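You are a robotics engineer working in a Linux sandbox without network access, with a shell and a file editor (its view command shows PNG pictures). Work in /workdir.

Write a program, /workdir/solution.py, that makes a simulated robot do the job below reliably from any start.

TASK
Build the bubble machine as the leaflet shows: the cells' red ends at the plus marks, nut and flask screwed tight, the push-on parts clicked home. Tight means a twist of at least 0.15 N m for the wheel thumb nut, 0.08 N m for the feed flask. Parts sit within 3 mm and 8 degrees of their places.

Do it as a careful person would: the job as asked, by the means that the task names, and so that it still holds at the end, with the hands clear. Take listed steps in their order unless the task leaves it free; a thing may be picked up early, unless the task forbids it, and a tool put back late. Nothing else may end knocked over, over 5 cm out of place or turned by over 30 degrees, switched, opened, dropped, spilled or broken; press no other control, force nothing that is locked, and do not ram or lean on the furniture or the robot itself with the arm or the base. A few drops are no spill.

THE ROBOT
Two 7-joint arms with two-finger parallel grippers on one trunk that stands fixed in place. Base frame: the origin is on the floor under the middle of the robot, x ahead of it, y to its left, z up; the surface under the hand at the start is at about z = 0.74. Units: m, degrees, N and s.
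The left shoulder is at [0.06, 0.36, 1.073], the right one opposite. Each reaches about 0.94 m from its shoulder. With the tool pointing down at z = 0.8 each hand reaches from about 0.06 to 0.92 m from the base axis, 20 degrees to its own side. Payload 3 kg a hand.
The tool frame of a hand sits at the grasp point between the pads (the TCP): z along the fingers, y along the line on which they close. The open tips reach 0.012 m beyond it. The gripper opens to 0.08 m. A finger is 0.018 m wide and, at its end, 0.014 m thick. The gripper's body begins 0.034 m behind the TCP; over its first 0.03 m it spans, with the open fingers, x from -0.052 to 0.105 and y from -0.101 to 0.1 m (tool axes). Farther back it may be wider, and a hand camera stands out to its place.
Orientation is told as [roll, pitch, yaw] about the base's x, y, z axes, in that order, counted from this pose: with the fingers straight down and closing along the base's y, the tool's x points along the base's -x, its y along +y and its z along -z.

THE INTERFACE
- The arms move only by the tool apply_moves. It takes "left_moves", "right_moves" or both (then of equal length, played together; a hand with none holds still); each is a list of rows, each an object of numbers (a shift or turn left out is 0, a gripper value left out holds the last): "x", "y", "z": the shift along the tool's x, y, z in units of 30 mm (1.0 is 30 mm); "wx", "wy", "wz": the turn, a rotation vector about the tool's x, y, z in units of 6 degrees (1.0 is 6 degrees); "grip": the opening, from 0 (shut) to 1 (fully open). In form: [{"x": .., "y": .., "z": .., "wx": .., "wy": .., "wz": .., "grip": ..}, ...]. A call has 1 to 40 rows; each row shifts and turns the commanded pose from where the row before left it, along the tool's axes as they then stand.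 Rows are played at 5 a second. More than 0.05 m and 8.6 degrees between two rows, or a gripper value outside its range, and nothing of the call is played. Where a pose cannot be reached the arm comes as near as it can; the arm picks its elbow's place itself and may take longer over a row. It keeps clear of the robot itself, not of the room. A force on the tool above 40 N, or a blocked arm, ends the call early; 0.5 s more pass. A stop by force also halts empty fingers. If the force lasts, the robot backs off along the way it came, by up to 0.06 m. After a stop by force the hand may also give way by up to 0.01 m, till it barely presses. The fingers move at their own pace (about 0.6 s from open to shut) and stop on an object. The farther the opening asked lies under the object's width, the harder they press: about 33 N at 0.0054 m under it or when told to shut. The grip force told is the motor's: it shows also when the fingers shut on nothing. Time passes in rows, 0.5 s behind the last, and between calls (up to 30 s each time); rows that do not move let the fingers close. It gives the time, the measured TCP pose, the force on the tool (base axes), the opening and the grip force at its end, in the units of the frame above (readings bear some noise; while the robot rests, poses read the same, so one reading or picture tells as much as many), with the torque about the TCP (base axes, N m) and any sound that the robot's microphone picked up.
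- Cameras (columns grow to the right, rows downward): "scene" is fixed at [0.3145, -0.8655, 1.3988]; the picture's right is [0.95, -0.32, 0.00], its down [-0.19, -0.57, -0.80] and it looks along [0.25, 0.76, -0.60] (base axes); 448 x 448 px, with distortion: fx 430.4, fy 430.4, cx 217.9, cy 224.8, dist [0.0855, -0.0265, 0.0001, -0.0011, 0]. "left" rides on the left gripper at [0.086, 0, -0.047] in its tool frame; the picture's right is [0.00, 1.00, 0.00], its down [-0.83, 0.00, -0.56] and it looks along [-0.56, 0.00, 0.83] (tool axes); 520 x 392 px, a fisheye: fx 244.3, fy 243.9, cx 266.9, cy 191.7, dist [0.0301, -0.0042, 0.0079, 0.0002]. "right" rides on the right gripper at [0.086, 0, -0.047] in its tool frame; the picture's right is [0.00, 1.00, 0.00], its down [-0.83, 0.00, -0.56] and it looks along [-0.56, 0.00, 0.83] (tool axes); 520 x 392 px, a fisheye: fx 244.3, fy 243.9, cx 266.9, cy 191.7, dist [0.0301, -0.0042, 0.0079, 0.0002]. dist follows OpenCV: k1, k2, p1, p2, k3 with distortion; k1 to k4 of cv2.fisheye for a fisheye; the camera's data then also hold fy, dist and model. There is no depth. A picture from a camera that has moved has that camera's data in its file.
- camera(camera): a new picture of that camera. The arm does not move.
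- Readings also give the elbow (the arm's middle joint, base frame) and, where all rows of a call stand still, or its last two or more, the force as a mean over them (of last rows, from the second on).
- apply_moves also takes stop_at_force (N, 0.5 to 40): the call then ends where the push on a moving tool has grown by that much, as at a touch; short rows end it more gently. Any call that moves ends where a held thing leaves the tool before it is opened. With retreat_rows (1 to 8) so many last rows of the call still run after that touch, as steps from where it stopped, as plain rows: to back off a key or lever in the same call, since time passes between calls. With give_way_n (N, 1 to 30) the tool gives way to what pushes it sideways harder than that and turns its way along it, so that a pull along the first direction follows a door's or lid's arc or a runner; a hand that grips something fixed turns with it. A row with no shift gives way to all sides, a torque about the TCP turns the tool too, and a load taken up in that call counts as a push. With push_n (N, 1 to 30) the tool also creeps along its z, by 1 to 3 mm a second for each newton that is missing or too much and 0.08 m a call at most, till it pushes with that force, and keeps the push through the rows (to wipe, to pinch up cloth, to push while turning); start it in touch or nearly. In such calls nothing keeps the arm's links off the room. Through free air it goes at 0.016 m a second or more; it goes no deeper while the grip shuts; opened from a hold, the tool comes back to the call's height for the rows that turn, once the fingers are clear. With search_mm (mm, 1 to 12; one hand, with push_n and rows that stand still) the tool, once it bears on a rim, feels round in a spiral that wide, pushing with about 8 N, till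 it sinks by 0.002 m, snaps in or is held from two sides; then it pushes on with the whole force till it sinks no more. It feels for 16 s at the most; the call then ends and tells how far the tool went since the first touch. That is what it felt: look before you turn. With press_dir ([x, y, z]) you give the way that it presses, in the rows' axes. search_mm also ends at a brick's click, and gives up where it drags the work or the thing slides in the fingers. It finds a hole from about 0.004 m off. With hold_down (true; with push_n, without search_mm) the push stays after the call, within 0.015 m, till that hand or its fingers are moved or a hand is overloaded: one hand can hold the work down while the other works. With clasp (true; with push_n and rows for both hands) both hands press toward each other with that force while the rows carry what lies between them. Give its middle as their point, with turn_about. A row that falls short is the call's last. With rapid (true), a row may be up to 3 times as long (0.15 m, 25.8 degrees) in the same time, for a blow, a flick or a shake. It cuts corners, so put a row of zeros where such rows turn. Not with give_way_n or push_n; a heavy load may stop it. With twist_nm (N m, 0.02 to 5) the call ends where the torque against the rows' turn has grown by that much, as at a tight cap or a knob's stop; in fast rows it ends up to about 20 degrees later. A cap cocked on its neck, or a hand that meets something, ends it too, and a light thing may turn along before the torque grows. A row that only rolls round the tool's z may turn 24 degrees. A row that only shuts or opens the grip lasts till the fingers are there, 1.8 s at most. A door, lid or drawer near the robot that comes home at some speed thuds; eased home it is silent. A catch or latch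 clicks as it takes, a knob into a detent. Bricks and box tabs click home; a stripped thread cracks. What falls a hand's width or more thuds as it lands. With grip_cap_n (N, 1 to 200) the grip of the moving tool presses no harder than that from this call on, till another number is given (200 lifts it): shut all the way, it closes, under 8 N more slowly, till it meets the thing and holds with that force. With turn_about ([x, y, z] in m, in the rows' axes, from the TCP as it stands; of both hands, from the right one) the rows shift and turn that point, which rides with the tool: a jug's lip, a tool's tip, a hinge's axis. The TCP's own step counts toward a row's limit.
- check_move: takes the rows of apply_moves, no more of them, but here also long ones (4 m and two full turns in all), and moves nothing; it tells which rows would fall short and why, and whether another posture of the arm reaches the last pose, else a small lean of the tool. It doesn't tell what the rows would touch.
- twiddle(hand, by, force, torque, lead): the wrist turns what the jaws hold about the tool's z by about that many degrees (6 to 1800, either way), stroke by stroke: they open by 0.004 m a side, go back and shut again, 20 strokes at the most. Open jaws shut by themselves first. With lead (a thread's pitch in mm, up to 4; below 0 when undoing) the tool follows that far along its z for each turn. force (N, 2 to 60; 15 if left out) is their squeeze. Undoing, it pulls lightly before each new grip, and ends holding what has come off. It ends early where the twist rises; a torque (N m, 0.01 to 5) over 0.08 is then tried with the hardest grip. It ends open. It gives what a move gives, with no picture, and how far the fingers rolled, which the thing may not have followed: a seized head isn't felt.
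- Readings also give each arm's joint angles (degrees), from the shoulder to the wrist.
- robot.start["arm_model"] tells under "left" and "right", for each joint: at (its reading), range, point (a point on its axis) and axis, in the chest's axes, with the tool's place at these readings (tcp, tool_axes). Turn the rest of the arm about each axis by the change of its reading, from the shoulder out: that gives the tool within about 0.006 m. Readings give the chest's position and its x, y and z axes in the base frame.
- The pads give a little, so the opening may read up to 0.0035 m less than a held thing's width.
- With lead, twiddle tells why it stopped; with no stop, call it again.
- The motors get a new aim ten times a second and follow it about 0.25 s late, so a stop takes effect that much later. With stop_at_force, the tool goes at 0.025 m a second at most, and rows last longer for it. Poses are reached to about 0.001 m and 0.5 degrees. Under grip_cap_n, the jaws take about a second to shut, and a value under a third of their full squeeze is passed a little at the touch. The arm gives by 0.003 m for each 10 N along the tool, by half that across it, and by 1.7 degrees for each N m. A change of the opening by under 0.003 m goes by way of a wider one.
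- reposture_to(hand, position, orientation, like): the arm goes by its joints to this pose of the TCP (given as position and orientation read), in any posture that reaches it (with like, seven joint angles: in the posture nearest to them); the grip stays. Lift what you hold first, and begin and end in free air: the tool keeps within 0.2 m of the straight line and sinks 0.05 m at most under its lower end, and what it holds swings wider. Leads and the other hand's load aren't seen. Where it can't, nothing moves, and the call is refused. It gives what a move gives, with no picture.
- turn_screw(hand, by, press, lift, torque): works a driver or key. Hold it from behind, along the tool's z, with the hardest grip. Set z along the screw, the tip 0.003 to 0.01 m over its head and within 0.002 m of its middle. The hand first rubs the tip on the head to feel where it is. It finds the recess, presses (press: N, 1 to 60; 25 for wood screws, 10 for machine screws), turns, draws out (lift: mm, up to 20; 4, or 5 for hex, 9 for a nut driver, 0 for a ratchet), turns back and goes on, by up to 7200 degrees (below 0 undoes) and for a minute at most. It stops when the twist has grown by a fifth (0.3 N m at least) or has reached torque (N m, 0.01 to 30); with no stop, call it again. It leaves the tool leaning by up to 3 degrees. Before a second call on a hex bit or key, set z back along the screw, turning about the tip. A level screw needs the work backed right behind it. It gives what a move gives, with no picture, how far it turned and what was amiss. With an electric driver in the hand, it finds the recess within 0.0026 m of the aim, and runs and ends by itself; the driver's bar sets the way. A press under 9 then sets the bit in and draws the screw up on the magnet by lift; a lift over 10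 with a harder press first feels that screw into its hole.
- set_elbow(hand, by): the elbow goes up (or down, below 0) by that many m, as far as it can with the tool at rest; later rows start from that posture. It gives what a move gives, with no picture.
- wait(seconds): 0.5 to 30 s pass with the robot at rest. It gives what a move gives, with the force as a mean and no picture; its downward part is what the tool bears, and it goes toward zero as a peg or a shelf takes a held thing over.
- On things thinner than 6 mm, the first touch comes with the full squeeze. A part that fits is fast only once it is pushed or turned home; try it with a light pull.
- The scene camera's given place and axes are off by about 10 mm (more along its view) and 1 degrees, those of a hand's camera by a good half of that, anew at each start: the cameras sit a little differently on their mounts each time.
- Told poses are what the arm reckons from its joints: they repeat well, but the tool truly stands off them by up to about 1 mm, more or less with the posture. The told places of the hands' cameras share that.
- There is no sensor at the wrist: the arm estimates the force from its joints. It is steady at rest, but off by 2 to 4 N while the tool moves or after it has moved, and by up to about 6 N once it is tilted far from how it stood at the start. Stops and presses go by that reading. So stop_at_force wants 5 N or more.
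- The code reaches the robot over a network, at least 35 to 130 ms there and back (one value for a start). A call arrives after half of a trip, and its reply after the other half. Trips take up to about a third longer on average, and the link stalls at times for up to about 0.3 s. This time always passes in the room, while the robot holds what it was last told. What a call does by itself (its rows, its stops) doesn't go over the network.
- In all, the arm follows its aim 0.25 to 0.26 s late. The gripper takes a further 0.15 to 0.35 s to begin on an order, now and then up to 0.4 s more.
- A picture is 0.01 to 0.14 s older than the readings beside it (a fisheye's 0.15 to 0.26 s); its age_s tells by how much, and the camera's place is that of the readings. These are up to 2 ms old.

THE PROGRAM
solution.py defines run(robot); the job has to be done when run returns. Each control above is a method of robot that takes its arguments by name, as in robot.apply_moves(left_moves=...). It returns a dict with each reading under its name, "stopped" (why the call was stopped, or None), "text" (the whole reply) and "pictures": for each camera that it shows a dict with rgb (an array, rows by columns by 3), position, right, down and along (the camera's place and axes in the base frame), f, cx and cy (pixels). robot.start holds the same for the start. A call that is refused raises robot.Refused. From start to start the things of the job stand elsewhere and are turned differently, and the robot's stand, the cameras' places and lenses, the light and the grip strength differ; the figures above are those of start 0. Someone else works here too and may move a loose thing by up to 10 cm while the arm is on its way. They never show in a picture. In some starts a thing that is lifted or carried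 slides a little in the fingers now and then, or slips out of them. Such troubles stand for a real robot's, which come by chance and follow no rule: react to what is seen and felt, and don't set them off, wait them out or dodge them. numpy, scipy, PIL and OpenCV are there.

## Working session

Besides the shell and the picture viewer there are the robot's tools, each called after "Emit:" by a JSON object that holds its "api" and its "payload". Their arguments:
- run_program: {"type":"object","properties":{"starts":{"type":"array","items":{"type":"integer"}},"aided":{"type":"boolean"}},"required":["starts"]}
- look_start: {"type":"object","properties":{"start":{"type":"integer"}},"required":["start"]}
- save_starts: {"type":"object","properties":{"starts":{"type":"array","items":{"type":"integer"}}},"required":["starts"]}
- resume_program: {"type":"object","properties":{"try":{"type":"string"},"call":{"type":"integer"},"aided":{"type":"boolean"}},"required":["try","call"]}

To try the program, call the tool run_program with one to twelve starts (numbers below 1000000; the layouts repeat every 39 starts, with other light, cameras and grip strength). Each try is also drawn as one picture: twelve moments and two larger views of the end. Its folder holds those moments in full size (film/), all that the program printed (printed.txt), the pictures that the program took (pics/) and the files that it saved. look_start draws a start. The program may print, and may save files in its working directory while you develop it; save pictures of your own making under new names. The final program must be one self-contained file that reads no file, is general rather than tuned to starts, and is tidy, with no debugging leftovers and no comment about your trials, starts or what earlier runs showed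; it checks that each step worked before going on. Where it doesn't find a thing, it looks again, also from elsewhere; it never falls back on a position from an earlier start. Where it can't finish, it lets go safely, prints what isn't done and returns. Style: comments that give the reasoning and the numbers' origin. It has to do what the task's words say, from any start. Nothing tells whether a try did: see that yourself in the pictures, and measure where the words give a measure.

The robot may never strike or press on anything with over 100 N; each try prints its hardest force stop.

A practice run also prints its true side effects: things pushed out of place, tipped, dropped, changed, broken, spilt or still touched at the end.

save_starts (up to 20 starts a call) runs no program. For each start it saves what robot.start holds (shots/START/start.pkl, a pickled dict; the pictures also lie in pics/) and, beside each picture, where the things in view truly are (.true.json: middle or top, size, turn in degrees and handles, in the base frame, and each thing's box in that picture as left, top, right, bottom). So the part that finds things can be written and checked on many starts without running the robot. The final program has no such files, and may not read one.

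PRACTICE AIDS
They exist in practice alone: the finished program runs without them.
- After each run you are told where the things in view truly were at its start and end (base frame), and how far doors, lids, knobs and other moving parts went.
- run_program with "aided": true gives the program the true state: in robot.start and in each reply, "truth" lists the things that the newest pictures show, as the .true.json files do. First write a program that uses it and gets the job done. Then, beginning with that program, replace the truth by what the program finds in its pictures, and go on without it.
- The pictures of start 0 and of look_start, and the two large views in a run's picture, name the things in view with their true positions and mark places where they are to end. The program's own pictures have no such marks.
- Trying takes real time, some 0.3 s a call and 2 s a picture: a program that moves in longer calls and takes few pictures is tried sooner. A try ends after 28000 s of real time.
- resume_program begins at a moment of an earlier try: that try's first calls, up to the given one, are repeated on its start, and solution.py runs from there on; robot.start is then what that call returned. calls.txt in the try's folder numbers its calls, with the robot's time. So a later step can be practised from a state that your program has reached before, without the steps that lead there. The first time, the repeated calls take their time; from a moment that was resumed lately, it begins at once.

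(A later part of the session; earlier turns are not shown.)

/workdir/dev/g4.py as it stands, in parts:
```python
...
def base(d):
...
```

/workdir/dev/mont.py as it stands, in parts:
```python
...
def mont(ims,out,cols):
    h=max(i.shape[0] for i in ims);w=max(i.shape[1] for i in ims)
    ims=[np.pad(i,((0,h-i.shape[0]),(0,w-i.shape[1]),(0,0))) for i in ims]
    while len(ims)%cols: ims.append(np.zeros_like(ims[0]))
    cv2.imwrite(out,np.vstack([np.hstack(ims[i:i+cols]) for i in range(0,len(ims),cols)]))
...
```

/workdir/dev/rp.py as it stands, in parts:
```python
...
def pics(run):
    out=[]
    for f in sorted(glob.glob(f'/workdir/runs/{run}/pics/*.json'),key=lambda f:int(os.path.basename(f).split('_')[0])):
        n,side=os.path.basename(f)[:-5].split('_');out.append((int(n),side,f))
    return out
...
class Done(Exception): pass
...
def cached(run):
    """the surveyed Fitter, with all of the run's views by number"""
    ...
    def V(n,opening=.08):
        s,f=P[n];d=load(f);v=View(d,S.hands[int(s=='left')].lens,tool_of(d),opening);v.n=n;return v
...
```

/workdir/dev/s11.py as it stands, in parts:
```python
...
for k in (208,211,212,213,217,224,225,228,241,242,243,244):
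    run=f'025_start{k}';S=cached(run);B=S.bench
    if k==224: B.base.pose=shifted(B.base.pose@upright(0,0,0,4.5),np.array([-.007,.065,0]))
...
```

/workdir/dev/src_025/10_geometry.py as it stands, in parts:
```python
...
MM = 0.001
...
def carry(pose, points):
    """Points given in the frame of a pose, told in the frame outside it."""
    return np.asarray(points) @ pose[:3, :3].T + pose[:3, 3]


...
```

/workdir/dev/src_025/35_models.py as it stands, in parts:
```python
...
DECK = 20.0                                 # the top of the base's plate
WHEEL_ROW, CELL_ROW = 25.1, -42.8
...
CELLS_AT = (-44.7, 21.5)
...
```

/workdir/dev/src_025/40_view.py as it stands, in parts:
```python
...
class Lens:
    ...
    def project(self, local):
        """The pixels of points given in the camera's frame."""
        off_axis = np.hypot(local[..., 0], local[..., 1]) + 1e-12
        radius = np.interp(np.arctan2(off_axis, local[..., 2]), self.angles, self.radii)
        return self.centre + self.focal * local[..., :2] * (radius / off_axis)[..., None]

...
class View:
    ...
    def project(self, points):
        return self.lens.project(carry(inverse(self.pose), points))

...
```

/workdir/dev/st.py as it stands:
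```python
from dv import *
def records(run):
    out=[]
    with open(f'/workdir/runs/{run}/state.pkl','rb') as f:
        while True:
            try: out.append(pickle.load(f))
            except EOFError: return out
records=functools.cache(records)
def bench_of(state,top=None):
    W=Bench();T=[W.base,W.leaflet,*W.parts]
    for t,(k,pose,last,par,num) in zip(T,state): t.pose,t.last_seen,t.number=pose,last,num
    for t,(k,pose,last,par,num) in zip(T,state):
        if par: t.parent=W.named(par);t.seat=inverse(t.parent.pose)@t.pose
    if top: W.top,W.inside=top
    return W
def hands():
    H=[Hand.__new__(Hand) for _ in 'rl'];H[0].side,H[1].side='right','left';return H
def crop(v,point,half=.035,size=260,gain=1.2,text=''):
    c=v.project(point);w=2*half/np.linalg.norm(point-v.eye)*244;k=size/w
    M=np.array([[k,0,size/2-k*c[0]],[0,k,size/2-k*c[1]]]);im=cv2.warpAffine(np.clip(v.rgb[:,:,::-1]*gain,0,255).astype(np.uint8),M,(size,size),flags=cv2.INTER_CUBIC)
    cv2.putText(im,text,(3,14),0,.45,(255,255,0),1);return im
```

View /workdir/v/b.png

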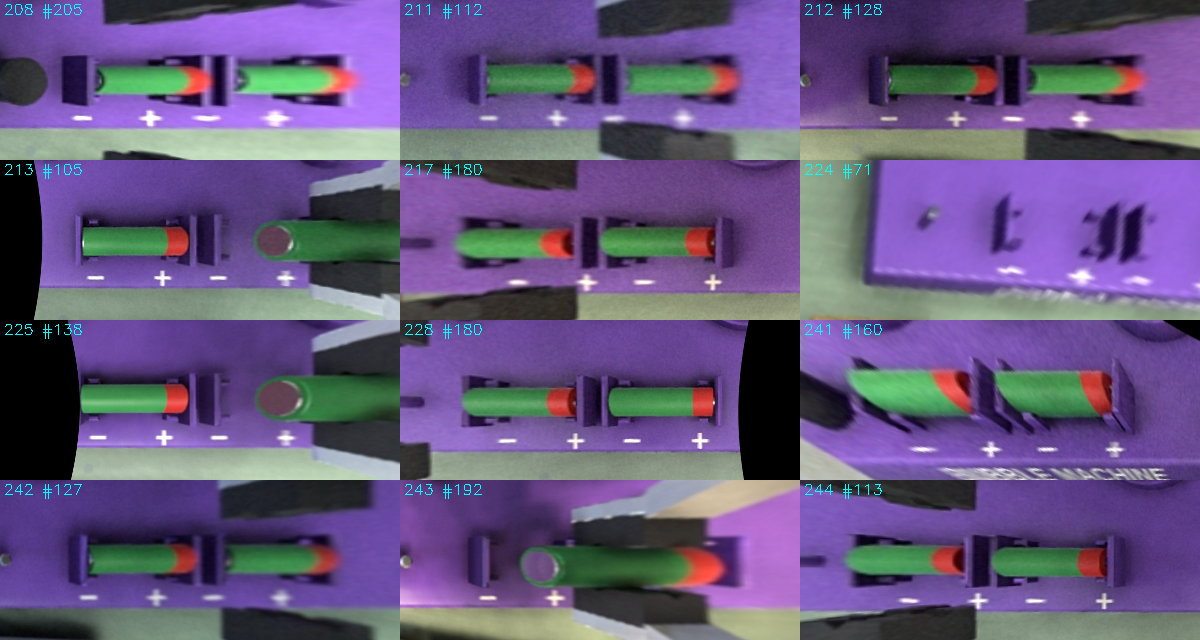

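```bash
cd /workdir/dev; cat > s12.py <<'E'
from rp import *
ims=[]
for k,after in ((213,105),(224,168),(225,138),(243,192)):
    run=f'025_start{k}';S=cached(run);B=S.bench
    seats=[carry(B.base.pose,np.array([x,CELL_ROW,DECK+7])*MM) for x in CELLS_AT]
    gx,gy=np.meshgrid(np.linspace(-100,100,400),np.linspace(CELL_ROW+40,CELL_ROW-40,160))
    pts=carry(B.base.pose,np.c_[gx.ravel()+np.mean(CELLS_AT),gy.ravel(),np.full(gx.size,DECK+7)]*MM)
    got=0
    for n in [n for n in S.ns if n>after]:
        v=S.V(n)
        if np.linalg.norm(v.tool[:2,3]-np.mean(seats,0)[:2])>.11: continue
        uv=v.project(pts)
        f=[p for p in pics(run) if p[0]==n][0][2];im=cv2.imread(f[:-5]+'.png')
        r=cv2.remap(im,uv[:,0].reshape(gx.shape).astype('f4'),uv[:,1].reshape(gx.shape).astype('f4'),cv2.INTER_LINEAR)
        ims.append(cv2.putText(np.clip(r*1.4,0,255).astype('u1'),f'{k} #{n}',(3,14),0,.5,(255,255,0),1));got+=1
        if got==3: break
mont(ims,'/workdir/v/b.png',3)
E
timeout 200 python s12.py; sed -n '98,121p' ../runs/025_start224/calls.txt | cut -c1-200
```

```text
98 211.4 s apply_moves
99 212.6 s wait
100 212.7 s camera
101 219.4 s apply_moves
102 223.2 s apply_moves
103 224.4 s wait
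104 224.6 s camera
105 229.6 s apply_moves
106 230.7 s apply_moves
107 231.8 s wait
108 232.0 s camera
109 236.9 s apply_moves
110 238.0 s apply_moves
111 239.1 s wait
112 239.3 s camera
113 252.5 s apply_moves
114 255.5 s apply_moves
115 256.7 s wait
116 256.8 s camera
117 258.7 s apply_moves
118 261.4 s apply_moves
119 263.1 s apply_moves
120 264.8 s apply_moves
121 271.4 s apply_moves
```

View /workdir/v/b.png

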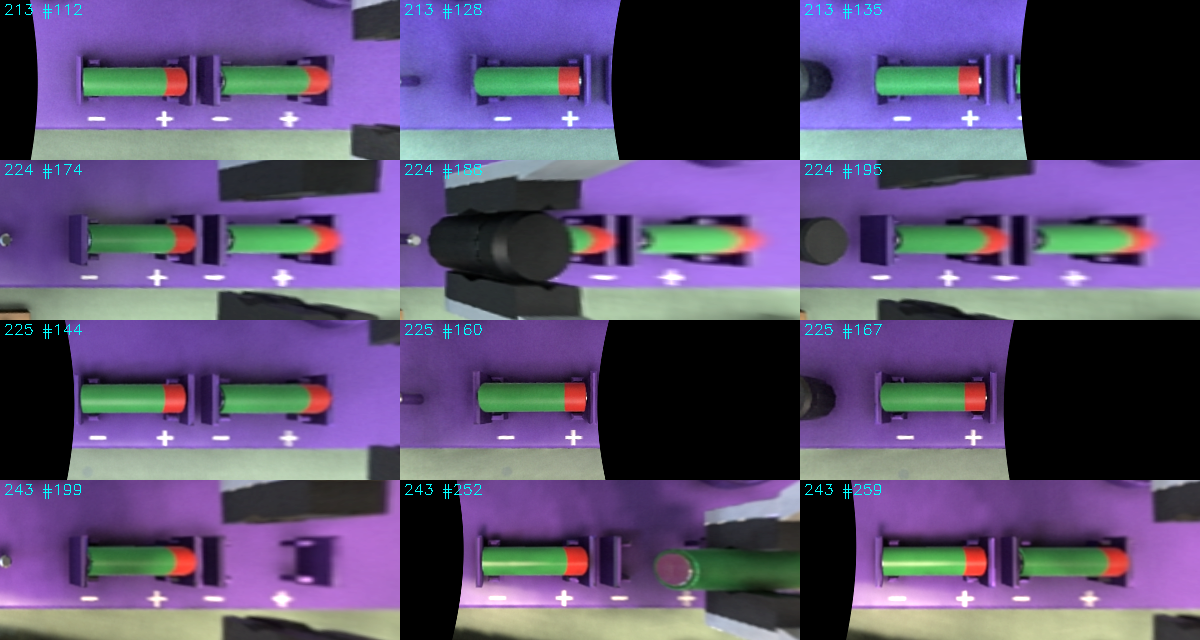

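```bash
cd /workdir; cmp solution.py dev/final_025.py && echo same; sed -n 1,75p solution.py; grep -n -i "# dev\|start [0-9]\|trial\|earlier run\|open(\|pickle\|truth\|note(" solution.py; grep -n "#" solution.py | grep -i -E "\b(run|runs|tried|tries|practice|seen|showed|measured|observed|test)" | cut -c1-170
```

```text
same
"""Builds the bubble machine as its leaflet shows, with two arms that each carry a camera.

All things are modelled as boxes and turned pieces. A part is found by its paint, and measured by fitting the edges of
its model to pictures of the hand cameras, which are first calibrated on the machine's base.

Each step of the leaflet is then planned from where things lie at that time. The part is looked at, gripped, measured in
the fingers over its seat, slid home by feel, clicked in or screwed tight, and looked at again. A part that lies badly
or in the way is first set down elsewhere, and one that has been moved or dropped is looked for.

Poses are 4 x 4 matrices in the robot's base frame. Lengths are in m and angles in degrees, unless told otherwise.
"""

import collections
import contextlib
import dataclasses
import functools
import itertools
import math

import cv2
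import numpy as np
from scipy.ndimage import gaussian_filter
from scipy.spatial import KDTree
from scipy.spatial.transform import Rotation


# ---------------------------------------------------------------- geometry

MM = 0.001
UP = np.array([0.0, 0.0, 1.0])
HAND_DOWN = np.diag([-1.0, 1.0, -1.0])      # the tool's axes at roll = pitch = yaw = 0


def frame(at=(0, 0, 0), axes=None):
    """A pose as a 4 x 4 matrix."""
    pose = np.eye(4)
    pose[:3, 3] = at
    if axes is not None:
        pose[:3, :3] = axes
    return pose


def turn(axis, degrees):
    """The rotation by so many degrees about "x", "y" or "z"."""
    i = "xyz".index(axis)
    j, k = (i + 1) % 3, (i + 2) % 3
    c, s = math.cos(math.radians(degrees)), math.sin(math.radians(degrees))
    matrix = np.eye(3)
    matrix[j, j], matrix[j, k], matrix[k, j], matrix[k, k] = c, -s, s, c
    return matrix


def upright(x, y, z, yaw=0.0):
    """A pose that is turned only about the vertical."""
    return frame((x, y, z), turn("z", yaw))


def inverse(pose):
    return frame(-pose[:3, :3].T @ pose[:3, 3], pose[:3, :3].T)


def carry(pose, points):
    """Points given in the frame of a pose, told in the frame outside it."""
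    return np.asarray(points) @ pose[:3, :3].T + pose[:3, 3]


def shifted(pose, by):
    return frame(pose[:3, 3] + by, pose[:3, :3])


def raised(pose, height):
    return shifted(pose, height * UP)


def nudge(step):
303:# Sizes are in mm, measured by fitting these models to close pictures; rounded corners make some look a little under
304:# size. A part's frame sits in the middle of its underside, or under its socket. The base's x runs toward the post;
807:    # Less than half an outline seen, in all the views together, is too little to go by.
1313:        # find is tried again both ways and higher up, and then the inner edges decide.
1839:        # What has gone wrong once is tried another way, if there is one.
```

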